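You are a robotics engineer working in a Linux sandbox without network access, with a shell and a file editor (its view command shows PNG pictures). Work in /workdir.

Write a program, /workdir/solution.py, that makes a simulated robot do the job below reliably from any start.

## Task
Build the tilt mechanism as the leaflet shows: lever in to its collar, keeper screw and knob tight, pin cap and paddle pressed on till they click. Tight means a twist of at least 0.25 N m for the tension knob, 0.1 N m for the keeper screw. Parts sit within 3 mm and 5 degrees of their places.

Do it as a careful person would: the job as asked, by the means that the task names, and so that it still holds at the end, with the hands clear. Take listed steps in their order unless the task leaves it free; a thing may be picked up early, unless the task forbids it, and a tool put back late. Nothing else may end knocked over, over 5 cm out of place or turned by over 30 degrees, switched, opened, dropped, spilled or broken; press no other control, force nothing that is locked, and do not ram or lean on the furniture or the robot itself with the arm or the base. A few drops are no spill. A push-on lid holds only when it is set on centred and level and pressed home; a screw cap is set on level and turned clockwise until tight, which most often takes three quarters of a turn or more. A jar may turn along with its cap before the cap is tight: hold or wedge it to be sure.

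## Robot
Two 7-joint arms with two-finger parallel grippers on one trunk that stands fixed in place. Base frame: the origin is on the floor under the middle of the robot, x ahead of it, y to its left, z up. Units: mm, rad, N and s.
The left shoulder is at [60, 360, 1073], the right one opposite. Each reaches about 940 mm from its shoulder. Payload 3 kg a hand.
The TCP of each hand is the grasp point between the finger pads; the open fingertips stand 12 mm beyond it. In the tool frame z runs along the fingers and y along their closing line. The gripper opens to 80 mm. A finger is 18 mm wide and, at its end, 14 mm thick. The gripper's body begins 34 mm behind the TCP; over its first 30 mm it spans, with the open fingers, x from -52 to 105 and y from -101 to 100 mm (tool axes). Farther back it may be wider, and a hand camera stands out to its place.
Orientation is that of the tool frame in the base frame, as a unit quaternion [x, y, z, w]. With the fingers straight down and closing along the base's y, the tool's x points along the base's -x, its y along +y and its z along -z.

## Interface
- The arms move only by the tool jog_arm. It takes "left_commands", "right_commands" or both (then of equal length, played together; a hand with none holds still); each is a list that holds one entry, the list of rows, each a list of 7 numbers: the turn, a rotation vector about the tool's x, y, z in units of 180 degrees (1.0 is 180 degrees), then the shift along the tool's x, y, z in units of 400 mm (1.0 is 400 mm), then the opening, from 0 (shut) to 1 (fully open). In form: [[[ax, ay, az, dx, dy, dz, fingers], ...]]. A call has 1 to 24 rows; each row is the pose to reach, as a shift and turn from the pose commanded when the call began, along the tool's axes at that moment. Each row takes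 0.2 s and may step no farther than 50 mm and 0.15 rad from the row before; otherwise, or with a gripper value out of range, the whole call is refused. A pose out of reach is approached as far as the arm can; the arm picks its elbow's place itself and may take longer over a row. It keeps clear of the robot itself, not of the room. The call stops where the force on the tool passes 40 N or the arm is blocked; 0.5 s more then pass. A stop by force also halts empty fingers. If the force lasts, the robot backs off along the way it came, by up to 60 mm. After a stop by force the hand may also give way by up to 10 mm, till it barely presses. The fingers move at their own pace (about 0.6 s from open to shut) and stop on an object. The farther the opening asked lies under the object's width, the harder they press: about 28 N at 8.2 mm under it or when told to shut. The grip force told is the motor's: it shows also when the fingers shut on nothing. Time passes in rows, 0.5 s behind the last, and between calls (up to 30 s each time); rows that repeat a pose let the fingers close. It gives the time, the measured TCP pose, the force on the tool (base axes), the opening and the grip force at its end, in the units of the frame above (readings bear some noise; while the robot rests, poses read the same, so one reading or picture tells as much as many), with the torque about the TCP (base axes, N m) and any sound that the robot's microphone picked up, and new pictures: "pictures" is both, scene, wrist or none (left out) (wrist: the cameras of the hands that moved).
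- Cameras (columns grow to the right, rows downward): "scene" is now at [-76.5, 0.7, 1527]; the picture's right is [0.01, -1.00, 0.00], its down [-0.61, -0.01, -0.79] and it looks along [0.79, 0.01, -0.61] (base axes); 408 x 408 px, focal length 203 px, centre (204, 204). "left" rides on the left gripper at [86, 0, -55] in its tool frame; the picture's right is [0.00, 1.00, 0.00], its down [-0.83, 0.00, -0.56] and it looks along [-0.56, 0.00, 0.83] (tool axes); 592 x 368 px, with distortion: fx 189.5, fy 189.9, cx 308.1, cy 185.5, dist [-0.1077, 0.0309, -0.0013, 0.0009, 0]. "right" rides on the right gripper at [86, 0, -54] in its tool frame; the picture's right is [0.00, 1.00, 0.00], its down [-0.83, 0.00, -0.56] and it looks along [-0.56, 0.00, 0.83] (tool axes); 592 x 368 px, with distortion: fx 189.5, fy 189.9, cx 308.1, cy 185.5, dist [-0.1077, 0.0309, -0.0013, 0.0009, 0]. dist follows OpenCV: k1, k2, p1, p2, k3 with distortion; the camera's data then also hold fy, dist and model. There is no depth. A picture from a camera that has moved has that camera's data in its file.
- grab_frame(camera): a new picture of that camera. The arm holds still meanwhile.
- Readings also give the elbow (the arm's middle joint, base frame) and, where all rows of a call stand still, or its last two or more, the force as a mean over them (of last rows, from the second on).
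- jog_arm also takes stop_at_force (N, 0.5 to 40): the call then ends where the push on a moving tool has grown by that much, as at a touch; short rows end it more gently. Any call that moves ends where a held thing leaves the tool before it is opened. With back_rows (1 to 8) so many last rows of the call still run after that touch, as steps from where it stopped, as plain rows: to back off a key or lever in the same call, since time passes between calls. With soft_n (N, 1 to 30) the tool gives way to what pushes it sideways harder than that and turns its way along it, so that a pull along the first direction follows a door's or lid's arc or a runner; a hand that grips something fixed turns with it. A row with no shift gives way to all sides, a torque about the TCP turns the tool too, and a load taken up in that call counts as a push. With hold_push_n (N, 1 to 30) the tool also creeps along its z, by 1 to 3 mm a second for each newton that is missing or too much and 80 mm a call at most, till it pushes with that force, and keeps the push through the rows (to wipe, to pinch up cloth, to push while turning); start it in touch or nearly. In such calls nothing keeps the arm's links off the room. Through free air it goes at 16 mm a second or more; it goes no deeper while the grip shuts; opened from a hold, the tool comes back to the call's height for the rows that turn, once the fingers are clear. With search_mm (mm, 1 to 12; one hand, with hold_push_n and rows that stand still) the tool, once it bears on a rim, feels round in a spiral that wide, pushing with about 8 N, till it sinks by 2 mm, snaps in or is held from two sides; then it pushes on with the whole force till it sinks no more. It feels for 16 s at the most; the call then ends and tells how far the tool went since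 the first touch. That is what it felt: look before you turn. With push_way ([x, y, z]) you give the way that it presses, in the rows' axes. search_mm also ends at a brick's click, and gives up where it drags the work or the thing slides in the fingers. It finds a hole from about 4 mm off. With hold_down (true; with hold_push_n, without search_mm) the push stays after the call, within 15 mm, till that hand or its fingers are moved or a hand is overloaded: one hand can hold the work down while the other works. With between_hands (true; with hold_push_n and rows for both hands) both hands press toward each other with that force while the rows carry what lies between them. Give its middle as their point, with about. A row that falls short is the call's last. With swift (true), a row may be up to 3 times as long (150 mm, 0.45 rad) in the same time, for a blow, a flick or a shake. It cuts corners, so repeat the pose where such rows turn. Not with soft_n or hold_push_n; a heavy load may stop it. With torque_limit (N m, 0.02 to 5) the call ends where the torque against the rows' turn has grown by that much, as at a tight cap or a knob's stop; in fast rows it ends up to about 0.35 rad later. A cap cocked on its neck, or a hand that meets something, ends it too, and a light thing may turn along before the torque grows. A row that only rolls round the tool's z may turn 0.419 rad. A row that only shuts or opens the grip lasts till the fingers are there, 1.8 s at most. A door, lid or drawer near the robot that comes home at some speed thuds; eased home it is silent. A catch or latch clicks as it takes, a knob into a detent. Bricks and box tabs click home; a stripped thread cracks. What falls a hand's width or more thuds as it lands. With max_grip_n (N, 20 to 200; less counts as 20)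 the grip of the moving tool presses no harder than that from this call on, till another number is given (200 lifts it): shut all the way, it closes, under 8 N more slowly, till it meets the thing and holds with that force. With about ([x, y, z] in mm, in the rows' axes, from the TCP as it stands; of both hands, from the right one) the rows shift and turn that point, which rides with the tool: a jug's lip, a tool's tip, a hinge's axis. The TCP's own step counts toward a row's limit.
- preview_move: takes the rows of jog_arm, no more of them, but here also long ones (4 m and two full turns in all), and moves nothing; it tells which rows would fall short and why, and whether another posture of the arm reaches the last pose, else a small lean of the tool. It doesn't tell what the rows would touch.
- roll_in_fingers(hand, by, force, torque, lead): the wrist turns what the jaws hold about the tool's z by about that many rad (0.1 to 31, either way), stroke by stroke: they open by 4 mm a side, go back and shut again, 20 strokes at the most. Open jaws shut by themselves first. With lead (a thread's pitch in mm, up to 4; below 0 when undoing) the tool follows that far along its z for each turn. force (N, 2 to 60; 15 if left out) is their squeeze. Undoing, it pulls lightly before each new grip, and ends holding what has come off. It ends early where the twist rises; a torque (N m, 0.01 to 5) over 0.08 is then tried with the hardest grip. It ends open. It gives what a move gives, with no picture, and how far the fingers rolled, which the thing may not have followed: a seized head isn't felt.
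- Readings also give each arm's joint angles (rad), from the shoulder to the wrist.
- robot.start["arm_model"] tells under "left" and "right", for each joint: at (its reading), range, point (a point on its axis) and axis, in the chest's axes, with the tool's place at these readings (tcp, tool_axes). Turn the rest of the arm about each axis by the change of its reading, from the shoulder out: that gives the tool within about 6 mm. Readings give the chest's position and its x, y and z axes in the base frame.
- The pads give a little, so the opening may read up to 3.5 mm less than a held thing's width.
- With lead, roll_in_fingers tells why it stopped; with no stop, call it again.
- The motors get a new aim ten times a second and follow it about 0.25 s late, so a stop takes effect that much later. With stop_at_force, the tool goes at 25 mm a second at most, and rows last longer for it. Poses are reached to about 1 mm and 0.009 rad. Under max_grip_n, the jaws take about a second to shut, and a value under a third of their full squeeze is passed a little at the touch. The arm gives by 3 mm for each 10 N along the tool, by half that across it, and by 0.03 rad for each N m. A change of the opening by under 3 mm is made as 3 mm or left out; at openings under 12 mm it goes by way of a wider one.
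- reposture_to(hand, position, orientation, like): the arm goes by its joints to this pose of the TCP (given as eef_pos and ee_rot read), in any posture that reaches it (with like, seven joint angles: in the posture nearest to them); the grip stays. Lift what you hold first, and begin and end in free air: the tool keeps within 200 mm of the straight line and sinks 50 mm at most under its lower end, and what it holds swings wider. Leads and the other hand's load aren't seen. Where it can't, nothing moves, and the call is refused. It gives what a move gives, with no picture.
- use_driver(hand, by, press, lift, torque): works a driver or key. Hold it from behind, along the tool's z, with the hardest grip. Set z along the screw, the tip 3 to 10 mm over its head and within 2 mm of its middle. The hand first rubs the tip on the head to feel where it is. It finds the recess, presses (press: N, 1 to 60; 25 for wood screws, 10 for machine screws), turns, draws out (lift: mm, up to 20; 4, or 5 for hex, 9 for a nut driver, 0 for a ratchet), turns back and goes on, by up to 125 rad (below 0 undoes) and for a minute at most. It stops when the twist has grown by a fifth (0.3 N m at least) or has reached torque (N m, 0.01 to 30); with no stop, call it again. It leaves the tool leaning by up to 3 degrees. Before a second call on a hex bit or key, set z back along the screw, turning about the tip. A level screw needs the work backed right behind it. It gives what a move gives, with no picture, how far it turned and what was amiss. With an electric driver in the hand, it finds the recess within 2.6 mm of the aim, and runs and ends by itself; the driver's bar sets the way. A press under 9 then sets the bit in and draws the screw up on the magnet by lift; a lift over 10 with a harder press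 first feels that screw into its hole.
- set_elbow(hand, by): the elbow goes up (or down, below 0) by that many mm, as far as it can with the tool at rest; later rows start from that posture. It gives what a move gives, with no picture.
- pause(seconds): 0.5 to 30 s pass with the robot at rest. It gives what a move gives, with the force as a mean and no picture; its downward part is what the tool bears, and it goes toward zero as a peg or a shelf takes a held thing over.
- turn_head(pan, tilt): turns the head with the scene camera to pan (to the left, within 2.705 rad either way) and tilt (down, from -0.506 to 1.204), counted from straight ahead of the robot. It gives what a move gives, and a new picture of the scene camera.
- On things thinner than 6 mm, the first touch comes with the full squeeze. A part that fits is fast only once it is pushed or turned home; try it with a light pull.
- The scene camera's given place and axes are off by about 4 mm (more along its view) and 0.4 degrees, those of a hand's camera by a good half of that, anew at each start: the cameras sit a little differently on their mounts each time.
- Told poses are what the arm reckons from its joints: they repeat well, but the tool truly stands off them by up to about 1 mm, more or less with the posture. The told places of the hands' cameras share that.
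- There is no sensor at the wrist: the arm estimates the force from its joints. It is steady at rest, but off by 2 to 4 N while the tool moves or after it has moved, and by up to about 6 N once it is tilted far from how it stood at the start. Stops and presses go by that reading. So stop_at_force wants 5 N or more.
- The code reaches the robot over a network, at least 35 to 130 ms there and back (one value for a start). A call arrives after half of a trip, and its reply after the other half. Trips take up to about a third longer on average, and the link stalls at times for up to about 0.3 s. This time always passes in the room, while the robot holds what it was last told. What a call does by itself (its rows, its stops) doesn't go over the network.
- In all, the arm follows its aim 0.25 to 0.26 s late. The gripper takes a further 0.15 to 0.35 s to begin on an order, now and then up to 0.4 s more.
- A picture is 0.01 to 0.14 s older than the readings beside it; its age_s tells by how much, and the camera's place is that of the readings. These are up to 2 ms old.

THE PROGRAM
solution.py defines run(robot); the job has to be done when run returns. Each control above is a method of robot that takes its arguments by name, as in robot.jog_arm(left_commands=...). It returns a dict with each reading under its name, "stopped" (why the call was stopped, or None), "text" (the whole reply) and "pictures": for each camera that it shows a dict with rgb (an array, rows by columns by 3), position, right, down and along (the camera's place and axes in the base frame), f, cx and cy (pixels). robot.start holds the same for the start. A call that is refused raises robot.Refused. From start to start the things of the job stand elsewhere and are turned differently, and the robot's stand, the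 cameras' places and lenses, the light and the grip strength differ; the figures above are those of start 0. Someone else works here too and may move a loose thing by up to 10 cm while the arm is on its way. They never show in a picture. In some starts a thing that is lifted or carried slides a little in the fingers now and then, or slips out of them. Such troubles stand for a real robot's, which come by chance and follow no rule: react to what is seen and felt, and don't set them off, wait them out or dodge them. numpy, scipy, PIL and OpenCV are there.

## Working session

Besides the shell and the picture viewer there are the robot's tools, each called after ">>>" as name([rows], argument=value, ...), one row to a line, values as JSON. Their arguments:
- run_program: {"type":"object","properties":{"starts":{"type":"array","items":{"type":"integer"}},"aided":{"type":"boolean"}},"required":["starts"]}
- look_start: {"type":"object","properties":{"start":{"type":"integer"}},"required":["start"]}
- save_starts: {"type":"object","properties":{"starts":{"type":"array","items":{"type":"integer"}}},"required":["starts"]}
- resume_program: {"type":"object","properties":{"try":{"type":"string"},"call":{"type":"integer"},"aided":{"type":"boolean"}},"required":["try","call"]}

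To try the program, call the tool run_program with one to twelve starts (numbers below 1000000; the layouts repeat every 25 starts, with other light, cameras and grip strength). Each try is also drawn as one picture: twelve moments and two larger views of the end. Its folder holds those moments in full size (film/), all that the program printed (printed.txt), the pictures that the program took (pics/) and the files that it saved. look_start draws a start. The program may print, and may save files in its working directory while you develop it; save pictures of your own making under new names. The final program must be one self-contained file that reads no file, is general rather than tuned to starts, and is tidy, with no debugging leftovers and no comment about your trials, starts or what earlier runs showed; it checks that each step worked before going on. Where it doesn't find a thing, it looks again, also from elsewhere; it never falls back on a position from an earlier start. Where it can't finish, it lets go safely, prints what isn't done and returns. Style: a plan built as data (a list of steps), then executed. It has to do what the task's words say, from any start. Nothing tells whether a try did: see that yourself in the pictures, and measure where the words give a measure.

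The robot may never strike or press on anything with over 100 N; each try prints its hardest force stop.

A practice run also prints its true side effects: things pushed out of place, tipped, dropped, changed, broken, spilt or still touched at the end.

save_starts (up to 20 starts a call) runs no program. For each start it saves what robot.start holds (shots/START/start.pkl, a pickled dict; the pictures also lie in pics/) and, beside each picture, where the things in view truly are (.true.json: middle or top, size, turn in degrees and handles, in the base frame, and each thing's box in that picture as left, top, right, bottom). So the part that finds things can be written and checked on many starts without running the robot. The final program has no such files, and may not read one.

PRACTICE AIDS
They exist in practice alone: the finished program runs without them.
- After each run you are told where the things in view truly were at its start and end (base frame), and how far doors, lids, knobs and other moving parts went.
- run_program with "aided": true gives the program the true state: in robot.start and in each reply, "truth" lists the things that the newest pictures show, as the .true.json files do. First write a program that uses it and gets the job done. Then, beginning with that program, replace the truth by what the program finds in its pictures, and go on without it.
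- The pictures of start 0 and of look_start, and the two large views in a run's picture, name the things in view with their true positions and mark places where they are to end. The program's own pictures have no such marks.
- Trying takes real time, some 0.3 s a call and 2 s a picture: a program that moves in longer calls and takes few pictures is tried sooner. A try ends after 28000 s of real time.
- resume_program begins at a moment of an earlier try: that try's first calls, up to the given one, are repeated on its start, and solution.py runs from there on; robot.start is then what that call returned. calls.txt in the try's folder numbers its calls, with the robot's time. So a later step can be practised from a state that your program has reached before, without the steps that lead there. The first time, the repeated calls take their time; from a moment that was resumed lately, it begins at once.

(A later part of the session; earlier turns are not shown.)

```bash
cd /workdir; cat src/c_camera.py src/c_camera2.py src/d_hand.py
```

```text
# ---------------------------------------------------------------- pictures and edge fitting

class Shot:
    """One picture of a hand's camera, with where it was taken from."""

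    def __init__(self, picture, hand):
        self.rgb = np.asarray(picture["rgb"], np.float32)
        self.smooth = cv2.GaussianBlur(self.rgb, (0, 0), 0.6)
        self.focal = np.array([picture["f"], picture["fy"]])
        self.centre = np.array([picture["cx"], picture["cy"]])
        self.dist = np.array(picture["dist"], float)
        self.told = rigid(np.column_stack([picture["right"], picture["down"], picture["along"]]), picture["position"])
        self.hand, self.tool, self.opening = hand, hand.pose, hand.opening
        self.blockers = [(hand.shape(), hand.pose)]

    @property
    def camera(self):
        return self.told @ twist(self.hand.mount)

    def carried(self, move):
        """The same picture as if everything in it had been moved."""
        other = copy.copy(self)
        other.told, other.tool = move @ self.told, move @ self.tool
        other.blockers = [(shape, move @ pose) for shape, pose in self.blockers]
        return other

    def _distort(self, x, y):
        k1, k2, p1, p2, k3 = self.dist
        r2 = np.minimum(x * x + y * y, 5)
        k = 1 + r2 * (k1 + r2 * (k2 + r2 * k3))
        return np.stack([x * k + 2 * p1 * x * y + p2 * (r2 + 2 * x * x), y * k + p1 * (r2 + 2 * y * y) + 2 * p2 * x * y], -1)

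    def project(self, points):
        c = apply(inv(self.camera), points)
        depth = np.maximum(c[..., 2], 1e-3)
        return self._distort(c[..., 0] / depth, c[..., 1] / depth) * self.focal + self.centre

    def rays(self, pixels):
        goal = (np.asarray(pixels, float) - self.centre) / self.focal
        xy = goal.copy()
        for _ in range(12):
            xy += goal - self._distort(xy[..., 0], xy[..., 1])
        return unit(np.concatenate([xy, np.ones_like(xy[..., :1])], -1) @ self.camera[:3, :3].T)

    def sees(self, points, blockers=(), margin=1.2):
        """Which points lie inside the picture and behind none of the blockers."""
        u, v = self.project(points).T
        seen = (u > 4) & (v > 4) & (u < self.rgb.shape[1] - 5) & (v < self.rgb.shape[0] - 5)
        eye = self.camera[:3, 3]
        for shape, pose in [*self.blockers, *blockers]:
            if seen.any():
                back = inv(pose)
                solids = shape if shape is not self.blockers[0][0] else shape.front
                seen[seen] = ~solids.hides(apply(back, points[seen]), apply(back, eye), margin)
        return seen

    def sample(self, image, pixels, method=cv2.INTER_LINEAR):
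        grid = np.asarray(pixels, np.float32).reshape(-1, 2)
        rows = -(-len(grid) // 4096)
        padded = np.resize(grid, (rows, min(len(grid), 4096), 2))
        values = cv2.remap(image, padded[..., 0], padded[..., 1], method, borderMode=cv2.BORDER_REPLICATE)
        return values.reshape(-1, *image.shape[2:])[:len(grid)].reshape(*np.shape(pixels)[:-1], *image.shape[2:])

    def outline(self, shape, pose, blockers=(), everything=False):
        """The model's visible edge points, their pixels and the edges' normals in the picture."""
        points, tangents = shape.edges(apply(inv(pose), self.camera[:3, 3]))
        points, tangents = apply(pose, points), tangents @ pose[:3, :3].T
        if not everything:
            seen = self.sees(points, blockers)
            points, tangents = points[seen], tangents[seen]
        pixels = self.project(points)
        along = unit(self.project(points + 0.1 * tangents) - pixels)
        return points, pixels, along[:, ::-1] * (-1, 1)

    def match(self, shape, pose, reach, blockers=(), everything=False):
        """Looks across each model edge for the picture's edge.

        Returns the points, the pixels that each moves across its edge per mm, the edge's offset and its weight.
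        """
        points, pixels, normals = self.outline(shape, pose, blockers, everything)
        if not len(points):
            return points, points, np.zeros(0), np.zeros(0)
        steps = np.arange(-reach - 1, reach + 1.01, 0.5)
        across = pixels[:, None] + normals[:, None] * steps[:, None]
        along = (normals[:, ::-1] * (1, -1))[:, None]
        profile = sum(self.sample(self.smooth, across + k * along, cv2.INTER_CUBIC) for k in (-1, 0, 1)) / 3
        slope, steps = norm(profile[:, 2:] - profile[:, :-2]), steps[1:-1]
        middle = slope[:, 1:-1]
        peaks = (middle > slope[:, :-2]) & (middle >= slope[:, 2:])
        merit = peaks * np.sqrt(middle) * np.exp(-0.85 * (steps[1:-1] / reach) ** 2)
        i, j = np.arange(len(points)), merit.argmax(1) + 1
        a, b, c = slope[i, j - 1], slope[i, j], slope[i, j + 1]
        offsets = steps[j] + np.clip(0.25 * (a - c) / np.minimum(a - 2 * b + c, -1e-6), -0.5, 0.5)
        gains = np.stack([((self.project(points + 0.1 * axis) - pixels) * normals).sum(1) * 10 for axis in np.eye(3)], 1)
        return points, gains, offsets, np.clip((b - 5) / 20, 0, 1) * peaks.any(1)


def leverage(points, gains, axes):
    """Pixels per mm of shift and per degree of turn about the axes of a pose."""
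    turning = np.cross(points - axes[:3, 3], gains) * np.pi / 180
    return np.hstack([gains @ axes[:3, :3], turning @ axes[:3, :3]])


def robust_step(jacobian, offsets, weights, slack, so_far, reach):
    """A least-squares step that disregards outliers and is drawn back by the slack."""
    prior, step = 1 / np.maximum(np.asarray(slack, float), 1e-4) ** 2, np.zeros(len(slack))
    for width in (0.6, 0.4, 0.3, 0.25, 0.25):
        w = weights / (1 + ((offsets - jacobian @ step) / (max(reach, 1.6) * width)) ** 2) ** 2
        step = np.linalg.solve(jacobian.T @ (jacobian * w[:, None]) + np.diag(prior), jacobian.T @ (w * offsets) - prior * so_far)
    return step


@dataclass
class Fit:
    pose: np.ndarray
    support: float  # the share of the visible edge that the pictures confirm
    count: int


def fit(shape, pose, shots, slack, reaches=(4, 3, 2, 1.5), blockers=(), axes=None):
    """Moves a model onto its edges in the shots. slack: how far it may shift along and turn about the axes."""
    axes = shift(apply(pose, shape.corners.mean(0))) if axes is None else axes
    delta, now = np.zeros(6), pose
    for reach in reaches:
        points, gains, offsets, weights = map(np.concatenate, zip(*(s.match(shape, now, reach, blockers) for s in shots)))
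        jacobian = leverage(points, gains, axes @ shift(delta[:3]))
        step = robust_step(jacobian, offsets, weights, slack, delta, reach)
        delta = delta + step
        now = axes @ twist(delta) @ inv(axes) @ pose
    support = (weights * np.exp(-((offsets - jacobian @ step) / 0.7) ** 2)).sum() / max(len(weights), 1)
    return Fit(rigid(now[:3, :3], now[:3, 3]), support, len(weights))


def find_pads(hand, shots):
    """A first value of how the camera sits on its mount, from where the dark pads show."""
    grid = np.arange(-5, 5.1, 0.5)
    trials = np.array([(x, y, z) for z in np.arange(-4.5, 4.6, 1.5) for x in grid for y in grid])
    merit = np.zeros(len(trials))
    hand.mount = np.zeros(6)
    for shot in shots:
        points, pixels, normals = shot.outline(pad_marks(shot.opening), shot.tool, everything=True)
        middles = np.outer(np.sign(apply(inv(shot.tool), points)[:, 1]), (0, shot.opening / 2 + 4, 0)) + Z
        normals = normals * np.sign(((pixels - shot.project(apply(shot.tool, middles))) * normals).sum(1))[:, None]
        moved = shot.project(points - (trials @ shot.camera[:3, :3].T)[:, None])
        tone = cv2.GaussianBlur(np.log(shot.rgb.mean(2) + 15), (0, 0), 1)
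        merit += np.tanh(2 * (shot.sample(tone, moved + normals) - shot.sample(tone, moved - normals))).mean(1)
    hand.mount[:3] = trials[merit.argmax()]


def calibrate(hand, shots, plate=None):
    """Refines the camera's mount from the pads and, if given, from the plate, whose refined pose is returned."""
    slack, delta = np.array([2, 2, 2, 0.25, 0.25, 0.25, 5, 5, 5, 0.05, 0.05, 2]), np.zeros(6)
    for reach in (2.5, 2, 1.5, 1.5):
        blocks = []
        for shot in shots:
            points, gains, offsets, weights = shot.match(pad_marks(shot.opening), shot.tool, reach, everything=True)
            blocks.append((np.c_[-leverage(points, gains, shot.camera), 0 * gains, 0 * gains], offsets, weights * 8 / len(shots)))
            if plate is not None:
                now = plate @ twist(delta)
                points, gains, offsets, weights = shot.match(SHAPES["plate"], now, reach)
                blocks.append((np.c_[-leverage(points, gains, shot.camera), leverage(points, gains, now)], offsets, weights * 0.3))
        step = robust_step(*map(np.concatenate, zip(*blocks)), slack, np.r_[hand.mount, delta], reach)
        hand.mount, delta = hand.mount + step[:6], delta + step[6:]
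    return None if plate is None else plate @ twist(delta)


# ---------------------------------------------------------------- finding things

CELL = 2.5


def ramp(value, low, high):
    return np.clip((value - low) / (high - low), 0, 1)


def cells(low, high):
    return np.stack(np.meshgrid(np.arange(low[0], high[0], CELL), np.arange(low[1], high[1], CELL), indexing="ij"), -1)


def beyond(board, points):
    """How far the points lie outside the board's outline."""
    return (np.abs(apply(inv(board), points)[..., :2]) - (175, 450)).max(-1)


def floor(board, points, margin=0):
    """The height of the board or the table under the points."""
    return np.where(beyond(board, points) < margin, BOARD, TABLE)


class Evidence:
    """The colours in some shots, leaving out the pixels that known things explain."""

    def __init__(self, shots, board=None, blockers=()):
        self.shots, self.board, self.blockers, self.layers = shots, board, blockers, {}

    def colours(self, shot, colour):
        """For each pixel how much it looks like the colour, measured against the board's wood, and if it counts."""
        height, width = shot.rgb.shape[:2]
        spread = lambda values: cv2.resize(np.float32(values).reshape(height // 4, width // 4), (width, height))
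        eye, rays = shot.camera[:3, 3], shot.rays(np.mgrid[1.5:width:4, 1.5:height:4].T.reshape(-1, 2))
        counts = shot.sees(eye + 1000 * rays, self.blockers, 3)
        red, green, blue = np.moveaxis(np.log((shot.smooth + 10) / (shot.hand.wood + 10)), 2, 0)
        if colour == "wood":
            return np.dstack([ramp(red - blue, -0.3, -0.15) * ramp(green, -0.9, -0.6), spread(counts) ** 2])
        behind = eye + rays * (TABLE - eye[2]) / np.minimum(rays[:, 2:], -0.01)
        table = spread((apply(inv(self.board), behind)[:, :2] > (-218, -595)).all(1)) * (blue - red < 0.75)
        behind = eye + rays * (BOARD - eye[2]) / np.minimum(rays[:, 2:], -0.01)
        bare = np.uint8(np.where(table > 0.5, shot.rgb[..., 2], shot.hand.wood[2]))
        around = np.log((cv2.medianBlur(bare, 17 if colour == "speck" else 125) + 10.0) / (shot.hand.wood[2] + 10))
        on_board = spread(beyond(self.board, behind)) < -3
        grey = ramp(blue - red, 0.05, 0.22) * np.maximum(on_board, ramp(around - blue, 0.1, 0.3))
        plain = ramp(green - red, -0.3, -0.1)
        like = {"grey": np.maximum(grey, ramp(-green, 0.6, 1)) * plain,
                "dark": np.maximum(grey * ramp(-green, 0, 0.3), ramp(-green, 0.5, 0.9)) * plain,
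                "speck": np.maximum(grey * on_board, ramp(np.abs(around - blue), 0.05, 0.25)) * ramp(green - red, -0.08, -0.02),
                "red": ramp(red + blue - 2 * green, 0.3, 0.6),
                "orange": ramp(red - blue, 0.25, 0.55) * ramp(green - blue, 0, 0.15)}[colour]
        return np.dstack([like, spread(counts) ** 2 * table])

    def agreement(self, colour, points):
        """How much the shots agree that the points have the colour; near shots count most."""
        if colour not in self.layers:
            self.layers[colour] = [np.float32(self.colours(shot, colour)) for shot in self.shots]
        total = weights = 0
        for shot, layers in zip(self.shots, self.layers[colour]):
            values = shot.sample(layers, shot.project(points))
            weight = values[..., 1] * (300 / np.maximum(norm(points - shot.camera[:3, 3]), 200)) ** 3
            total, weights = total + weight * values[..., 0], weights + weight
        return np.float32(total / (weights + 0.15))

    def painted(self, name, pose):
        """How well the inside of a part at this pose has the part's colours."""
        shares = []
        for colour, low, high in PARTS[name].paints:
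            points = SHAPES[name].between(low, high)
            shares.append(self.agreement(colour, apply(pose, 0.8 * points + 0.2 * points.mean(0))).mean())
        return np.mean(shares)

    def candidates(self, name, rest, ground, count):
        """The likeliest poses of a part that rests in the given way somewhere on the ground."""
        shape = SHAPES[name]
        radius = (norm(apply(rest, shape.corners)[:, :2]).max() // CELL + 4) * CELL
        around = cells((-radius, -radius), (radius + 1, radius + 1))
        headings = np.zeros(1) if PARTS[name].spin < 180 and abs(rest[2, 2]) > 0.99 else np.arange(0, 360, 7.5 if radius > 70 else 20)
        slices = []
        for colour, low, high in PARTS[name].paints:
            heights = apply(rest, shape.between(low, high))[:, 2]
            for share in (0.03, 0.48, 0.95) if np.ptp(heights) > 12 and abs(rest[2, 2]) > 0.9 else (0.48,):
                height = heights.min() + share * np.ptp(heights)
                points = np.dstack([around, around[..., :1] * 0 + height]).reshape(-1, 3)
                slices.append((self.agreement(colour, ground + height * Z) ** 2, points, low, high))
        scores = np.zeros((len(headings), *ground.shape[:2]), np.float32)
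        for score, yaw in zip(scores, headings):
            local = [(apply(inv(turn(Z, yaw) @ rest), points), low, high) for _, points, low, high in slices]
            away = np.array([np.max([shape.distance(p), low - p[:, 2], p[:, 2] - high], 0) for p, low, high in local])
            inside, halo = away < 0.3, (away > 2) & (away < 7)
            for (seen, *_), kernel in zip(slices, inside / inside.sum() - 0.7 * halo / halo.sum()):
                score += cv2.filter2D(seen, -1, np.float32(kernel).reshape(around.shape[:2]), borderType=cv2.BORDER_CONSTANT)
        index = np.indices(scores.shape, sparse=True)
        for _ in range(count):
            k, i, j = np.unravel_index(scores.argmax(), scores.shape)
            yield shift(ground[i, j]) @ turn(Z, headings[k]) @ rest
            alike = np.abs((headings - headings[k] + 180) % 360 - 180) < 50
            scores[alike[index[0]] & (np.hypot(index[1] - i, index[2] - j) * CELL < max(0.4 * radius, 10))] = -9

    def weigh(self, name, found):
        """Lets a fit's support count the part's colours too."""
        found.support *= ramp(self.painted(name, found.pose), -0.1, 0.6) * ramp(found.count, 0, 30)
        return found

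    def examine(self, name, pose):
        """Fits a part near the pose; at the board's edge it may lean."""
        shape, middle = SHAPES[name], apply(pose, SHAPES[name].middle)
        shots = sorted(self.shots, key=lambda s: norm(s.camera[:3, 3] - middle) + 999 * ~s.sees(middle[None], self.blockers)[0])
        outside = beyond(self.board, apply(pose, shape.corners))
        poses, slack = [pose], (4, 4, 0.5, 0.3, 0.3, 8)
        if outside.min() < 2 and outside.max() > -2 and shape.size.max() < 100:
            out = unit([beyond(self.board, middle + axis) - beyond(self.board, middle) for axis in np.eye(3)])
            edge = (middle - out * beyond(self.board, middle)) * (1, 1, 0) + BOARD * Z
            poses.append(about(grounded(name, pose, BOARD), edge, turn(np.cross(Z, out), 19)))
            slack = (4, 4, 3, 8, 8, 8)
        reaches = (6, 4, 3, 2, 1.5) if shape.size.max() > 30 else (3, 2, 1.5, 1.5)
        fits = [fit(shape, pose, shots[:4], slack, reaches, self.blockers) for pose in poses]
        return self.weigh(name, max(fits, key=lambda f: f.support))

    def search(self, name, centre, radius, tumbled=False):
        """The best places of a part within the radius of the centre, best first."""
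        part, (x, y) = PARTS[name], self.board[:2, 3]
        low, high = np.maximum(centre[:2] - radius, (x - 225, y - 580)), np.minimum(centre[:2] + radius, (x + 195, y + 580))
        xy = cells(np.minimum(low, high - 20), np.maximum(high, low + 20))
        ground = np.dstack([xy, floor(self.board, np.dstack([xy, xy[..., :1]]))])
        fits = [] if part.cradle is None else [self.examine(name, self.board @ part.cradle)]
        if not fits or fits[0].support < 0.4:
            for rest in part.rests if tumbled or name == "screw" else part.rests[:1]:
                poses = self.candidates(name, resting(name, *rest), ground, 12 if name == "screw" else 5)
                fits += [self.examine(name, pose) for pose in poses]
        return sorted(fits, key=lambda f: -f.support)


def find_board(shots):
    xy = cells((450, -750), (1070, 850))
    ground = np.dstack([xy, np.full(xy.shape[:2], BOARD)])
    wood = Evidence(shots).agreement("wood", ground)
    best = cv2.blur(wood, (int(900 / CELL), int(350 / CELL)), borderType=cv2.BORDER_CONSTANT).argmax()
    pose = shift(ground.reshape(-1, 3)[best])
    return fit(SHAPES["board"], pose, shots, (8, 8, 0, 0, 0, 2), (8, 6, 4, 3, 2, 1.5), axes=pose)


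# ---------------------------------------------------------------- arms

class Arm:
    """The kinematics of one arm, for many postures at once."""

    def __init__(self, model, chest):
        self.at, self.limits = np.array(model["at"]), np.array(model["range"])
        self.limits[3, 0] = max(self.limits[3, 0], 0.5)
        self.axes, self.points = unit(model["axis"]) @ chest[:3, :3].T, apply(chest, model["point"])
        self.tool = chest @ rigid(np.transpose(model["tool_axes"]), model["tcp"])
        self.cross = np.array([np.cross(np.eye(3), axis) for axis in self.axes])

    def forward(self, joints):
        """The tool's poses, and the joints' axes and points."""
        n = len(joints)
        rotation, origin = np.tile(np.eye(3), (n, 1, 1)), np.zeros((n, 3))
        axes, points = np.zeros((n, 7, 3)), np.zeros((n, 7, 3))
        for j, k in enumerate(self.cross):
            t = (joints[:, j] - self.at[j])[:, None, None]
            axes[:, j], points[:, j] = rotation @ self.axes[j], rotation @ self.points[j] + origin
            rotation = rotation @ (np.eye(3) + np.sin(t) * k + (1 - np.cos(t)) * (k @ k))
            origin = points[:, j] - rotation @ self.points[j]
        poses = np.tile(np.eye(4), (n, 1, 1))
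        poses[:, :3, :3], poses[:, :3, 3] = rotation, origin
        return poses @ self.tool, axes, points

    def solve(self, goals, seeds, rounds=30):
        """Joint angles for the goals, found from the seeds, and whether each goal is reached."""
        joints = np.array(np.broadcast_to(seeds, (len(goals), 7)), float)
        low, high = self.limits[:, 0] + 0.04, self.limits[:, 1] - 0.04
        for _ in range(rounds):
            poses, axes, points = self.forward(joints)
            error = np.c_[(goals[:, :3, 3] - poses[:, :3, 3]) / 300,
                          np.radians(rotvec(goals[:, :3, :3] @ poses[:, :3, :3].transpose(0, 2, 1)))]
            if norm(error).max() < 1e-3:
                break
            jacobian = np.concatenate([np.cross(axes, poses[:, None, :3, 3] - points) / 300, axes], 2).transpose(0, 2, 1)
            ease = np.tile([1, 1, 0.35, 1, 1, 1, 1], (len(goals), 1))
            for _ in range(2):
                eased = (jacobian * ease[:, None]).transpose(0, 2, 1)
                step = (eased @ np.linalg.solve(jacobian @ eased + 1e-3 * np.eye(6), error[..., None]))[..., 0]
                ease = ease * ~(((joints <= low) & (step < 0)) | ((joints >= high) & (step > 0)))
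            step *= np.minimum(1, 0.4 / np.maximum(np.abs(step).max(1), 1e-9))[:, None]
            joints = np.clip(joints + step, low, high)
        return joints, norm(error) < 4e-3

    def links(self, joints):
        """Points along the forearm and the wrist of each posture; the arm is about 60 mm thick around them."""
        points = self.forward(joints)[2]
        return np.stack([points[:, 3] + share * (points[:, 4] - points[:, 3]) for share in np.linspace(0.2, 1, 7)], 1)

    def awkward(self, joints):
        room = np.minimum(joints - self.limits[:, 0], self.limits[:, 1] - joints)
        cost = (np.maximum(1 - room / 0.45, 0) ** 2).sum(1) * 4 + np.maximum(np.abs(joints[:, 2]) - 0.3, 0) * 2
        return cost + 0.1 * np.abs(joints[:, 6]) + 0.2 * np.abs(joints[:, 4]) + 0.4 * np.maximum(1.4 - joints[:, 3], 0)

    def strain(self, goals):
        """For each goal how awkward its easiest posture is (infinite if there is none), and that posture."""
        goals = np.array(goals)
        seeds = [(0.2, 0.4, 0.1, 1.6, 0, 1.1, roll) for roll in (0.4, -2.2)]
        joints, reached = self.solve(np.concatenate([goals] * len(seeds)), np.repeat(seeds, len(goals), 0))
        cost = np.where(reached, self.awkward(joints), np.inf).reshape(len(seeds), -1)
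        return cost.min(0), joints.reshape(len(seeds), -1, 7)[cost.argmin(0), np.arange(len(goals))]


class Hand:
    """One arm's gripper and camera, and the plain motions."""

    shapes = {}

    def __init__(self, robot, name):
        self.robot, self.name, self.side = robot, name, 1 if name == "left" else -1
        chest = rigid(np.transpose(robot.start["chest axes"]), robot.start["chest position"])
        self.arm = Arm(robot.start["arm_model"][name], chest)
        self.mount, self.wood = np.zeros(6), np.array([185.0, 157, 117])
        self.other = None
        self.held = self.move = self.grip = None  # the part in the fingers, the move planned for it, and the grip as measured
        self.sounds, self.barred = [], []  # barred: poses that the hand failed to get to
        self.read(robot.start)
        self.aim, self.asked = self.pose, min(self.opening, 80)  # what the robot was last told
        self.doubt = np.zeros(2)  # the variance of the aim's place and turn, in units of that of one reading
        self.lens = inv(self.pose) @ Shot(robot.start["pictures"][name], self).told

    def read(self, reply):
        self.pose = rigid(Rotation.from_quat(reply[self.name + "_ee_rot"]).as_matrix(), reply[self.name + "_eef_pos"])
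        self.opening, self.joints = reply[self.name + "_opening"], np.array(reply[self.name + "_joint angles"])
        self.force, self.moment = np.array(reply[self.name + "_force"]), np.array(reply[self.name + "_moment"])

    def call(self, control, **arguments):
        try:
            reply = getattr(self.robot, control)(**arguments)
        except self.robot.Refused as refusal:
            raise Trouble(f"the robot refused a call: {refusal}") from refusal
        self.read(reply)
        self.other.read(reply)
        self.sounds += [line for line in reply["text"].splitlines() if line.startswith("heard")]
        return reply

    def work(self, control, **arguments):
        """Calls one of the controls that move the hand by themselves."""
        reply = self.call(control, hand=self.name, **arguments)
        self.aim, self.doubt = self.pose, np.ones(2)
        return reply

    def shape(self, opening=None):
        key = int(round(self.opening if opening is None else opening))
        if key not in self.shapes:
            self.shapes[key] = gripper_shape(key)
            self.shapes[key].front = copy.copy(self.shapes[key])
            self.shapes[key].front.solids = self.shapes[key].solids[:5]
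        return self.shapes[key]

    def look(self):
        return Shot(self.robot.grab_frame(camera=self.name)["pictures"][self.name], self)

    def rows(self, poses, openings=None, partner=None, **options):
        """Runs through the poses, one a row, till they are done or a call is stopped. partner: the other hand's."""
        jobs = [(self, poses, openings or [self.asked] * len(poses))]
        jobs += [(self.other, partner, [self.other.asked] * len(poses))] if partner else []
        for first in range(0, len(poses), 24):
            commands, last = {}, min(first + 24, len(poses)) - 1
            for hand, goals, widths in jobs:
                steps = [inv(hand.aim) @ goal for goal in goals[first:last + 1]]
                rows = [[*(rotvec(step) / 180), *(step[:3, 3] / 400), np.clip(width / 80, 0, 1)]
                        for step, width in zip(steps, widths[first:])]
                commands[hand.name + "_commands"] = [np.array(rows).tolist()]
            reply = self.call("jog_arm", **commands, **options)
            row = re.search(r"row (\d+)", reply["stopped"] or "")
            for hand, goals, widths in jobs:
                hand.asked = widths[last]
                hand.track([hand.aim, *goals[first:last + 1]][:int(row[1]) + 1 if row else None], reply["stopped"])
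            if reply["stopped"] or self.short_of(poses[last]):
                break
        return reply

    def track(self, poses, stopped):
        """Rows count from the commanded pose, which is not told: reckons it from the rows run and the readings."""
        a, b = poses[-2:]
        way, moved = b[:3, 3] - a[:3, 3], apart(poses[0], b)
        self.aim = blend(a, b, np.clip((self.pose - a)[:3, 3] @ way / (way @ way + 0.01), -3, 1)) if stopped else b
        self.doubt += (bool(stopped) + self.doubt[1] * (moved / 100) ** 2 + 0.02, 0.002)
        if self.short_of(self.aim) or norm(rotvec(inv(self.aim) @ self.pose)) > 1.5 + 3 * norm(self.moment):
            self.aim, self.doubt = self.pose, np.ones(2)
        elif moved > 2 and norm(self.force) < 4.5:
            gain = self.doubt / (self.doubt + 1)
            place = blend(self.aim, self.pose, gain[0])[:3, 3]
            self.aim, self.doubt = blend(self.aim, self.pose, gain[1]), self.doubt * (1 - gain)
            self.aim[:3, 3] = place

    def route(self, goals, step=40, degrees=7.5, start=None):
        """Rows along straight lines through the goals."""
        poses, last = [], self.aim if start is None else start
        for goal in goals:
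            n = max(norm(goal[:3, 3] - last[:3, 3]) / step, norm(rotvec(inv(last) @ goal)) / degrees) - 1e-6
            poses += [blend(last, goal, share) for share in np.linspace(0, 1, int(np.ceil(n)) + 1)[1:]]
            last = goal
        return poses

    def sweep(self, start, goal, joints):
        """Rows along a straight line, the wrist rolling the way that its joints allow; the last joints, or None."""
        leaning = swing(start[:3, 2], goal[:3, 2])
        lean, roll = rotvec(leaning), heading(inv(leaning @ start) @ goal)
        rolls = np.array([roll, roll - 360 * np.sign(roll)])

        def between(roll, share):
            pose = turn(lean, norm(lean) * share) @ start @ turn(Z, roll * share)
            pose[:3, 3] = start[:3, 3] + share * (goal[:3, 3] - start[:3, 3])
            return pose

        cost, misses = np.abs(rolls) / 360, np.zeros(2)
        for share in np.linspace(0, 1, 9):
            joints, reached = self.arm.solve(np.array([between(r, share) for r in rolls]), joints, 14)
            cost, misses = cost + self.arm.awkward(joints) * (1 if share == 1 else 0.3), misses + ~reached
        best = (cost + 20 * misses).argmin()
        n = int(max(norm(goal[:3, 3] - start[:3, 3]) / 30, (norm(lean) + abs(rolls[best])) / 8)) + 1
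        return [between(rolls[best], share) for share in np.linspace(0, 1, n + 1)[1:]], None if misses[best] else joints[best]

    def line(self, *goals, step=40, rest=0, **options):
        return self.rows(self.route(goals, step) + [goals[-1]] * rest or [goals[-1]], **options)

    def miss(self, goal):
        return apart(self.pose, goal)

    def short_of(self, goal):
        """Whether the tool is farther from the goal than the arm's give explains."""
        return self.miss(goal) > 5 + 0.5 * norm(self.force)

    def feel(self, *goals, force=6, step=2):
        """Goes slowly through the goals; tells whether a touch or a loss stopped it."""
        return bool(self.line(*goals, step=step, stop_at_force=force)["stopped"])

    def fingers(self, opening):
        if abs(min(opening, 80) - self.asked) > 0.5:
            self.rows([self.aim] * 3, [min(opening, 80)] * 3)

    def bears(self, grip):
        """Whether the opening is that of the grip."""
        return max(grip.width - grip.doubt - 4.5, 0.8) < self.opening < grip.width + 3
```

```bash
cd /workdir; cat src/e_bench.py src/f_sight.py
```

```text
# ---------------------------------------------------------------- the bench: where things are, and the ways between them

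class Bench:
    """What is known of the table, and motions that keep clear of it."""

    def __init__(self, robot):
        self.hands = self.left, self.right = Hand(robot, "left"), Hand(robot, "right")
        self.left.other, self.right.other = self.right, self.left
        self.poses = {}  # the board and the loose things
        self.mounted = {}  # the parts on the plate, in its frame
        self.tumbled = set()  # the parts that may have fallen
        self.watcher = None  # the hand that last measured the plate
        self.driver_home = None

    @property
    def board(self):
        return self.poses["board"]

    def hand_for(self, name):
        return getattr(self, PARTS[name].hand)

    def pose(self, name):
        for hand in self.hands:
            if hand.held == name:
                return hand.pose @ inv(hand.grip.pose)
        return self.poses["plate"] @ self.mounted[name] if name in self.mounted else self.poses[name]

    def middle(self, name):
        return apply(self.pose(name), SHAPES[name].middle)

    def seat(self, name):
        if name == "paddle":
            return self.pose("lever") @ inv(SEATS["lever"]) @ SEATS[name]
        return self.poses["plate"] @ SEATS[name]

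    def things(self, *but):
        names = [*self.poses, *self.mounted, *(hand.held for hand in self.hands if hand.held)]
        return [(SHAPES[name], self.pose(name)) for name in names if name not in but]

    def points(self, *but):
        return np.vstack([apply(pose, shape.cloud) for shape, pose in self.things(*but)])

    def cloud(self, hand, *but):
        """Points on everything that the hand must not meet."""
        other = hand.other
        arm = other.arm.links(other.joints[None])[0][:, None] + 75 * unit(np.indices((3, 3, 3)).reshape(3, -1).T - 1)
        return np.vstack([self.points(hand.held, *but), apply(other.pose, other.shape().cloud), arm.reshape(-1, 3)])

    def headroom(self, shape, pose):
        corners = apply(pose, shape.corners)
        return (corners[:, 2] - floor(self.board, corners, 1.5)).min()

    def room(self, hand, tool, cloud):
        """The room around a hand and its load."""
        bodies = [(hand.shape(), tool)] + ([(SHAPES[hand.held], tool @ inv(hand.grip.pose))] if hand.held else [])
        return min(min(gap(*body, cloud), self.headroom(*body)) for body in bodies)

    def rate(self, hand, ways, opening, cloud, costs=0, tight=1.0):
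        """The index and the cost of the best of several ways, each a list of poses of the tool."""
        shape, best, least = hand.shape(min(opening, 80)), None, np.inf
        costs = np.zeros(len(ways)) + costs
        open_ways = [i for i, way in enumerate(ways) if all(self.headroom(shape, tool) > 0.3 for tool in way)]
        if not open_ways:
            return best, least
        strain, joints = hand.arm.strain([ways[i][end] for end in (0, -1) for i in open_ways])
        costs = costs[open_ways] + strain.reshape(2, -1).max(0)
        costs += [3 * sum(apart(tool, pose) < 10 for pose in hand.barred for tool in ways[i]) for i in open_ways]
        links = hand.arm.links(joints[:len(open_ways)])
        for k in np.argsort(costs):
            if costs[k] - 0.3 >= least:
                break
            over = links[k][links[k][:, 0] > 460]
            if (over[:, 2] < BOARD + 75).any() or norm(cloud[::3, None] - links[k][-3:]).min() < 75:
                continue
            gaps = []
            for tool in ways[open_ways[k]]:
                gaps.append(gap(shape, tool, cloud))
                if gaps[-1] < tight:
                    break
            cost = costs[k] + 4 / (min(gaps) + 1) - 0.01 * np.mean(gaps) if min(gaps) >= tight else np.inf
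            if cost < least:
                best, least = open_ways[k], cost
        return best, least

    def path(self, hand, start, goal, joints, cloud):
        """Rows that rise as far as is needed to pass over things, and the last joints; None if there is no way."""
        ends = [(pose[:3, 3], self.room(hand, pose, cloud) - 1.5) for pose in (start, goal)]
        wanted = lambda pose: min(20, *(room + 0.1 * norm(pose[:3, 3] - end) for end, room in ends))
        needed = lambda pose: min(6, *(room + 0.03 * norm(pose[:3, 3] - end) - 1 for end, room in ends))
        raised = lambda pose, z: shift(0, 0, max(z - pose[2, 3], 0)) @ pose
        least = min(start[2, 3], goal[2, 3])
        if not hand.held and norm(goal[:2, 3] - start[:2, 3]) > 60:
            least = max(least, OVERHEAD + 15)
        best, most = None, -np.inf
        for back, z in itertools.product((0, 60), least + np.arange(0, 330, 22)):
            away, near = start @ shift(0, 0, -back), goal @ shift(0, 0, -back)
            across, last = hand.sweep(raised(away, z), raised(near, z), joints)
            if last is None:
                continue
            poses = hand.route([away, raised(away, z)], 20, start=start) + across + hand.route([near, goal], 20, start=across[-1])
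            spare = np.inf
            for pose in poses:
                room = self.room(hand, pose, cloud)
                spare = min(spare, room - wanted(pose)) if room >= needed(pose) else -np.inf
                if spare <= most + 1:
                    break
            else:
                best, most = (poses, last), spare
            if most >= -1:
                break
        return best

    def follow(self, hand, poses, cloud):
        """Runs through rows: quickly in the open, and slowly and by feel where they near something."""
        low = lambda pose: apply(pose, hand.shape().corners)[:, 2].min() < OVERHEAD
        rooms = [self.room(hand, pose, cloud) for pose in [hand.aim, *poses]]
        close = [min(before, after) < 18 or (low(b) and b[2, 3] < a[2, 3] - 1)
                 for before, after, a, b in zip(rooms, rooms[1:], [hand.aim, *poses], poses)]
        for careful, run in itertools.groupby(zip(close, poses), key=lambda pair: pair[0]):
            rows = [pose for _, pose in run]
            reply = hand.rows(rows, **({"stop_at_force": 12} if careful else {}))
            if reply["stopped"] or hand.short_of(rows[-1]):
                hand.barred.append(poses[-1])
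                raise Trouble(f"the {hand.name} hand did not get through: {reply['stopped'] or 'out of reach'}")

    def journey(self, hand, goal, cloud):
        """The rows to the goal, if need be by way of a step aside or of an easy posture."""
        direct = self.path(hand, hand.aim, goal, hand.joints, cloud)
        if direct:
            return direct[0]
        easy = [shift(620, self.board[1, 3] + 260 * hand.side, 1000) @ turn(Z, roll) @ DOWN for roll in (0, 90, -90)]
        for via in [shift(step) @ hand.aim for step in (-100 * X, 100 * Z)] + easy:
            first = self.path(hand, hand.aim, via, hand.joints, cloud)
            second = first and self.path(hand, via, goal, first[1], cloud)
            if second:
                return first[0] + second[0]
        hand.barred.append(goal)
        raise Trouble(f"the {hand.name} hand has no free way")

    def travel(self, hand, goal, opening=None):
        """Goes to the goal and ends there with the given opening."""
        opening, cloud = hand.asked if opening is None else opening, self.cloud(hand)
        hand.fingers(min(hand.asked, opening))
        self.follow(hand, self.journey(hand, goal, cloud), cloud)
        hand.fingers(opening)

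    def park(self, hand):
        if not hand.held and hand.miss(parked(hand)) > 20:
            self.travel(hand, parked(hand))


OVERHEAD = BOARD + 86  # no loose thing reaches above this


def parked(hand):
    return shift(470, 420 * hand.side, 1040) @ DOWN


def gap(shape, pose, cloud):
    """The room between a shape and the cloud, up to 40 mm."""
    near = apply(inv(pose), cloud)
    near = near[((near > shape.corners.min(0) - 40) & (near < shape.corners.max(0) + 40)).all(1)]
    return min(shape.distance(near).min(), 40) if len(near) else 40


# ---------------------------------------------------------------- looking

def view(bench, hand, points, distance, earlier=(), *unhidden):
    """A picture of the points from a free side on which little hides them, and on which no earlier one was taken."""
    bench.park(hand.other)
    target, points = (points.min(0) + points.max(0)) / 2, points[::len(points) // 40 + 1]
    blockers = [(shape, inv(pose)) for shape, pose in bench.things(*unhidden)]
    tools, costs = [], []
    for azimuth, tilt, farther in itertools.product(range(-120, 121, 20), (0, -11, -22, 12), (1, 1.35)):
        tool = turn(Z, azimuth) @ turn(Y, tilt) @ DOWN
        camera = tool @ hand.lens
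        eye = target - camera[:3, 2] * distance * farther
        hidden = np.any([shape.hides(apply(back, points), apply(back, eye), 0) for shape, back in blockers], 0)
        repeats = sum(ramp(angle(eye - target, shot.camera[:3, 3] - target), 35, 15) for shot in earlier)
        tools.append(shift(eye - camera[:3, 3]) @ tool)
        costs.append(8 * hidden.mean() + 5 * repeats + abs(tilt) / 30 + 3 * (farther - 1) + apart(tools[-1], hand.aim) / 200)
    best, _ = bench.rate(hand, [[tool] for tool in tools], 80, bench.cloud(hand), costs, 15)
    if best is None:
        raise Trouble(f"the {hand.name} hand has no place to look from")
    bench.travel(hand, tools[best], 80)
    return hand.look()


def views(bench, hand, name, pose, count, earlier=()):
    """Pictures of a part from several sides."""
    shots = list(earlier)
    for _ in range(count):
        shots.append(view(bench, hand, apply(pose, SHAPES[name].cloud), 125 + 0.45 * SHAPES[name].size.max(), shots, name))
    return shots


def looker(bench, name, point):
    """The hand to look at a point with: the part's own, unless the point lies well on the other side."""
    hand = bench.hand_for(name)
    return hand if (point[1] - bench.board[1, 3]) * hand.side > -120 else hand.other


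def levelled(bench, name, pose):
    """The pose set flat on the board or the table, if it is nearly so."""
    axis, middle = pose[:3, 2], apply(pose, SHAPES[name].middle)
    for slope, _ in PARTS[name].rests:
        level = unit(axis * (1, 1, 0) + 1e-6 * X) * np.cos(np.radians(slope)) + Z * np.sin(np.radians(slope))
        flat = about(pose, middle, swing(axis, level))
        for height in (BOARD, TABLE):
            if angle(axis, level) < 6 and abs(grounded(name, flat, height) - flat)[2, 3] < 2.5:
                return grounded(name, flat, height)
    return pose


def confirm(bench, name, pose):
    """Looks closely at where a loose part is thought to be, and notes its pose if it is there."""
    middle = apply(pose, SHAPES[name].middle)
    evidence = Evidence(views(bench, looker(bench, name, middle), name, pose, 2), bench.board, bench.things(name))
    fits = [evidence.examine(name, pose)]
    if fits[0].support < 0.4 or name == "screw":
        fits += evidence.search(name, middle, 20 + 0.6 * SHAPES[name].size.max(), name in bench.tumbled)
    found = max(fits, key=lambda f: f.support)
    if found.support > 0.25:
        bench.poses[name] = levelled(bench, name, found.pose)
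    return found.support > 0.25


def locate(bench, name):
    """Makes sure where a loose part lies: looks where it was last seen, then around there, then all over the table."""
    last = bench.poses.pop(name, None)
    if last is not None and confirm(bench, name, last):
        return
    start = apply(bench.board, (0, 400 * bench.hand_for(name).side, 0)) if last is None else apply(last, SHAPES[name].middle)
    centres = sorted(apply(bench.board, list(itertools.product((-120, 70), range(-450, 451, 180), [0]))), key=lambda c: norm(c - start))
    patch = np.array(list(itertools.product((-60, 0, 60), (-60, 0, 60), [5])))
    for centre in [start * (1, 1, 0) + BOARD * Z] + centres:
        shots = []
        for _ in range(2):
            shots.append(view(bench, looker(bench, name, centre), centre + patch, 200, shots))
        fits = Evidence(shots, bench.board, bench.things()).search(name, centre, 120 + SHAPES[name].size.max() / 2, name in bench.tumbled)
        for found in distinct(name, fits)[:2]:
            if found.support > 0.2 and confirm(bench, name, found.pose):
                return
    bench.tumbled.add(name)
    raise Trouble(f"the {name} is not to be found")


def distinct(name, fits):
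    """The fits that are not at the place of a better one."""
    middles = [apply(found.pose, SHAPES[name].middle) for found in fits]
    return [found for i, found in enumerate(fits) if all(norm(middles[i] - other) > 20 for other in middles[:i])]


def fit_plate(bench, pose, shots, slack, reaches):
    """Fits the plate, with what is on it, near the pose."""
    blockers = bench.things("plate", *bench.mounted) + [(SHAPES[name], pose @ seat) for name, seat in bench.mounted.items()]
    found = fit(SHAPES["plate"], pose, shots, (slack, slack, 1, 0, 0, slack / 2), reaches, blockers, pose)
    found.pose = grounded("plate", found.pose, BOARD)
    return found


def sight_plate(bench, hand, shots=()):
    """Measures the plate anew; if it is not where it was, looks for it around there."""
    plate = bench.poses["plate"]
    shots = list(shots) or views(bench, hand, "plate", plate, 1)
    found = fit_plate(bench, plate, shots, 2, (4, 3, 2, 1.5))
    if found.support < 0.3:
        shots = views(bench, hand, "plate", plate, 2, shots)
        evidence = Evidence(shots, bench.board, bench.things("plate", *bench.mounted))
        poses = [plate] + [found.pose for found in evidence.search("plate", plate[:3, 3], 260)]
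        found = max((fit_plate(bench, pose, shots, 6, (8, 6, 4, 3, 2, 1.5)) for pose in poses), key=lambda f: f.support)
        if found.support < 0.22:
            raise Trouble("the plate is not to be found")
    bench.poses["plate"], bench.watcher = found.pose, hand


def check_load(bench, hand, shot):
    """Measures how the part lies in the fingers."""
    name = hand.held
    slack = (1, 0.3, 1.5, 1, 2, 0.1) if name == "screwdriver" else (1, 0.1, 0.5, 0.2, 3 if name == "screw" else 0.4, 0.2)
    found = fit(SHAPES[name], bench.pose(name), [shot], slack, (6, 4, 3, 2, 1.5) if name == "screwdriver" else (4, 3, 2, 1.5),
                bench.things(name), hand.pose)
    hand.grip = replace(hand.grip, pose=inv(found.pose) @ hand.pose)


def check_seat(bench, hand, name):
    """Looks whether a part is where it was put on the plate, and returns its pose there; if not, it counts as loose."""
    shots = []
    for _ in range(3):
        shots = views(bench, hand, name, bench.pose(name), 1, shots)
        sight_plate(bench, hand, shots)
        put = bench.pose(name)
        found = fit(SHAPES[name], put, shots, (2, 2, 2, 2, 2, 2), (5, 4, 3, 2, 1.5), bench.things(name))
        off = norm(apply(found.pose, SHAPES[name].middle) - bench.middle(name))
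        if found.support > 0.15 and off < 3.5 and angle(found.pose[:3, 2], put[:3, 2]) < 9:
            return inv(bench.poses["plate"]) @ found.pose
    del bench.mounted[name]
    bench.poses[name] = found.pose
    bench.tumbled.add(name)
    raise Trouble(f"the {name} is not in its seat")


def survey(bench):
    """Looks over the table with both hands, and finds the board and the parts."""
    shots = []
    for hand, places in ((bench.left, ((630, 170), (740, 200), (750, 440), (630, 460))),
                         (bench.right, ((630, -70), (740, -100), (750, -340), (630, -360)))):
        hand.fingers(80)
        own = [hand.look()]
        for x, y in places:
            hand.line(shift(x, y, 925) @ turn(Y, 12 * (x > 700)) @ DOWN)
            own.append(hand.look())
        hand.line(parked(hand))
        find_pads(hand, own[:3])
        calibrate(hand, own)
        shots += own
    board = find_board(shots)
    if board.support < 0.15:
        raise Trouble("the parts board is not to be found")
    bench.poses = {"board": board.pose, "surroundings": board.pose}
    ground = apply(board.pose, list(itertools.product(range(-160, 161, 10), range(-430, 431, 10), [0])))
    for hand in bench.hands:
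        colours = [shot.sample(shot.smooth, shot.project(ground[shot.sees(ground)])) for shot in shots if shot.hand is hand]
        hand.wood = np.median(np.vstack(colours), 0)
    for name in PARTS:
        found = Evidence(shots, bench.board, bench.things()).search(name, bench.board[:3, 3], 999)[0]
        if found.support > 0.15:
            bench.poses[name] = levelled(bench, name, found.pose)


def calibrate_cameras(bench):
    for hand in bench.hands[::-1]:
        shots = views(bench, hand, "plate", bench.poses["plate"], 4)
        sight_plate(bench, hand, shots)
        bench.poses["plate"] = grounded("plate", calibrate(hand, shots, bench.poses["plate"]), BOARD)
```

```bash
cd /workdir; cat src/g_moves.py
```

```text
# ---------------------------------------------------------------- choosing grips, picking up and setting down

@dataclass
class Place:
    """Where a part is taken or let go."""
    pose: np.ndarray
    shifts: np.ndarray  # from that pose to where the part comes from, in the base frame
    play: float  # how much wider than the part the fingers stand
    rated: dict = field(default_factory=dict)


@dataclass
class Move:
    cost: float
    hand: Hand
    name: str
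    grip: Grip
    source: np.ndarray  # the part's pose, turned as the grip wants it
    target: Place


def on_floor(pose):
    return Place(pose, np.outer((0, 20, 50), Z), 12)


def in_seat(bench, name):
    seat, way = bench.seat(name), np.array(PARTS[name].way, float)
    return Place(seat, np.linspace(way[-1], way[0], 3) @ seat[:3, :3].T, 8)


def access(bench, hand, name, grip, place, cloud):
    """The cost of having a part in the grip at the place, and its pose there with the best of its turns."""
    if (hand, grip) not in place.rated:
        poses = [place.pose @ spin for spin in PARTS[name].turns]
        ways = [[shift(step) @ pose @ grip.pose for step in place.shifts] for pose in poses]
        ways = [[way[0], way[0] @ shift(0, 0, -40), *way[1:]] for way in ways]
        best, cost = bench.rate(hand, ways, grip.width + place.play, cloud)
        place.rated[hand, grip] = cost, None if best is None else poses[best]
    return place.rated[hand, grip]


def transfer(bench, hands, name, source, target, rough, gone=()):
    """The cheapest move of a part from one place to another if the things named in gone were away, or None."""
    loose = bench.points(name, "plate", "board", *bench.mounted, *gone)
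    if min(gap(SHAPES[name], shift(step) @ target.pose, loose) for step in target.shifts) < 2 and source.pose is not target.pose:
        return None
    cloud, best = bench.points(name, *gone), None
    for grip, hand in itertools.product(sorted(PARTS[name].grips, key=lambda g: g.cost), hands):
        if (best and best.cost < grip.cost + 1.5) or (grip.rough and not rough):
            continue
        cost = grip.cost
        for place in sorted((source, target), key=lambda p: -len(p.rated)):
            cost += access(bench, hand, name, grip, place, cloud)[0] if cost < np.inf else 0
        if cost < (best.cost if best else np.inf):
            best = Move(cost, hand, name, grip, source.rated[hand, grip][1], target)
    return best


def free_places(bench, name):
    """Poses in which a part can stand free and away from the work; roomy, near ones on its hand's side come first."""
    shape, rest = SHAPES[name], resting(name, *PARTS[name].rests[0])
    spots = apply(bench.board, list(itertools.product(range(-150, 61, 10), range(-550, 551, 10), [0])))
    spots[:, 2] = floor(bench.board, spots)
    cloud, radius = bench.points(name), np.ptp(apply(rest, shape.corners), axis=0)[:2].min() / 2
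    room = np.minimum(cKDTree(cloud[:, :2]).query(spots[:, :2])[0], np.abs(beyond(bench.board, spots)) + 15) - radius
    across = np.maximum(-bench.hand_for(name).side * spots[:, 1] + spots[:, 0] - 760, 0)
    merit = np.minimum(room, 70) - 0.08 * norm(spots - bench.middle(name)) - 0.5 * across
    merit[(room < 24) | (norm(spots - (bench.board @ WORK)[:3, 3]) < 190 + radius)] = -np.inf
    for _ in range(6):
        if merit.max() == -np.inf:
            return
        spot = spots[merit.argmax()]
        merit[norm(spots - spot) < 60] = -np.inf
        for yaw in range(0, 360, 30):
            pose = shift(spot) @ turn(Z, yaw) @ rest
            if gap(shape, pose, cloud) > 15 and np.ptp(floor(bench.board, apply(pose, shape.corners), -4)) == 0:
                yield yaw, pose


def stopover(bench, name, onward=None, gone=()):
    """A move of a part to a free place, from which its own hand gets it to the onward place; or None."""
    part, own, source = PARTS[name], bench.hand_for(name), on_floor(bench.poses[name])
    cloud, moves = bench.points(name, *gone), []
    for place, hands, rough in [(source, bench.hands, True)] + [(onward, [own], False)] * bool(onward):
        if all(access(bench, hand, name, grip, place, cloud)[0] == np.inf
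               for hand in hands for grip in part.grips if rough or not grip.rough):
            return None
    for tip, (yaw, pose) in itertools.product((0, 32, 45), free_places(bench, name)):
        if (moves and tip) or len(moves) > 5 or (yaw and not tip and part.spin < 180 and part.rests[0] == UPRIGHT):
            continue
        tipped = about(pose, apply(pose, SHAPES[name].middle), turn(pose[:3, 1], tip))
        target = on_floor(grounded(name, tipped, lowest(name, pose) + 0.22 * tip))
        move = transfer(bench, [own, own.other], name, source, target, True, gone)
        second = move and transfer(bench, [own], name, on_floor(pose), onward or on_floor(pose), False, gone)
        if second:
            moves.append(replace(move, cost=move.cost + second.cost))
    return min(moves, key=lambda move: move.cost, default=None)


def pick(bench, move):
    """Looks once more from right above, takes the part and lifts it."""
    hand, name, grip = move.hand, move.name, move.grip
    bench.park(hand.other)
    bench.travel(hand, shift(0, 0, 50) @ move.source @ grip.pose, grip.width + 12)
    shot, blockers = hand.look(), bench.things(name)
    found = fit(SHAPES[name], move.source, [shot], (2, 2, 0.1, 0.1, 0.1, 2), blockers=blockers)
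    if Evidence([shot], bench.board, blockers).weigh(name, found).support < 0.1:
        raise Trouble(f"the {name} is no longer where it was")
    bench.poses[name], tool = found.pose, found.pose @ grip.pose
    hand.feel(shift(0, 0, 40) @ tool, shift(0, 0, 8) @ tool, step=5)
    hand.feel(tool)
    arrived = norm(hand.pose[:3, 3] - tool[:3, 3]) < 2.5
    if arrived:
        hand.fingers(PARTS[name].squeeze)
    if not (arrived and hand.bears(grip)):
        hand.barred.append(tool)
        hand.fingers(grip.width + 12)
        hand.feel(shift(0, 0, 50) @ hand.aim, force=12, step=5)
        raise Trouble(f"the {hand.name} hand did not get hold of the {name}")
    x, _, z = (inv(tool) @ hand.pose)[:3, 3]
    hand.held, hand.move, hand.grip = name, replace(move, source=found.pose), replace(grip, pose=grip.pose @ shift(x, 0, z))
    del bench.poses[name]
    hand.line(shift(0, 0, 25) @ hand.aim, step=6)
    if not hand.bears(grip):
        raise Trouble(f"the {name} did not stay in the {hand.name} hand")


def approach(bench, hand, place):
    """Carries the load to where its way into the place begins; returns the turn that it has there."""
    cost, pose = access(bench, hand, hand.held, hand.move.grip, replace(place, rated={}), bench.cloud(hand))
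    if cost == np.inf:
        raise Trouble(f"there is no room to place the {hand.held}")
    bench.travel(hand, shift(place.shifts[-1]) @ pose @ hand.grip.pose)
    return inv(place.pose) @ pose


def let_go(hand):
    hand.fingers(hand.grip.width + 8)
    hand.held = hand.grip = None
    hand.feel(hand.aim @ shift(0, 0, -45), force=12, step=5)


def set_down(bench, hand, place):
    name = hand.held
    spin = approach(bench, hand, replace(place, shifts=place.shifts[:2]))
    check_load(bench, hand, hand.look())
    hand.feel(shift(0, 0, -4) @ place.pose @ spin @ hand.grip.pose, force=10 if name == "plate" else 5)
    bench.poses[name] = levelled(bench, name, grounded(name, bench.pose(name), lowest(name, place.pose)))
    let_go(hand)


def movable(bench, *but):
    return [name for name in ("stop", "housing", "cap", "spring", "sleeve", "knob", "keeper", "screw", "paddle")
            if name in bench.poses and name not in but]


def next_move(bench, name, target, hands, gone=()):
    """The move that takes a part to the target, else one that brings it to a better place first; or None."""
    pose = bench.poses[name]
    direct = target and transfer(bench, hands, name, on_floor(pose), replace(target, rated={}), False, gone)
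    leans = PARTS[name].rests[0] == UPRIGHT and 6 < angle(pose[:3, 2], Z) < 45
    if direct and not leans:
        return direct
    return stopover(bench, name, target and replace(target, rated={}), gone) or direct


def fetch(bench, name, target=None, hands=(), waiting=()):
    """Takes a part in a grip that suits the target or, without one, some free place; returns the move.

    Where no grip does, the part or its neighbours are moved first.
    """
    for _ in range(6):
        locate(bench, name)
        move = next_move(bench, name, target, hands)
        if move:
            pick(bench, move)
            if not target or move.target.pose is target.pose:
                return move
            set_down(bench, move.hand, move.target)
            continue
        ends = [bench.middle(name)] + ([target.pose[:3, 3]] if target else [])
        others = sorted(movable(bench, name, *waiting), key=lambda other: norm(bench.middle(other) - ends).min())[:4]
        blocker = next((other for i, other in enumerate(others) if next_move(bench, name, target, hands, others[:i + 1])), None)
        if not blocker:
            break
        set_aside(bench, blocker, (name, *waiting))
    raise Trouble(f"there is no way to take the {name}")


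def set_aside(bench, name, waiting=()):
    move = fetch(bench, name, waiting=waiting)
    set_down(bench, move.hand, move.target)
```

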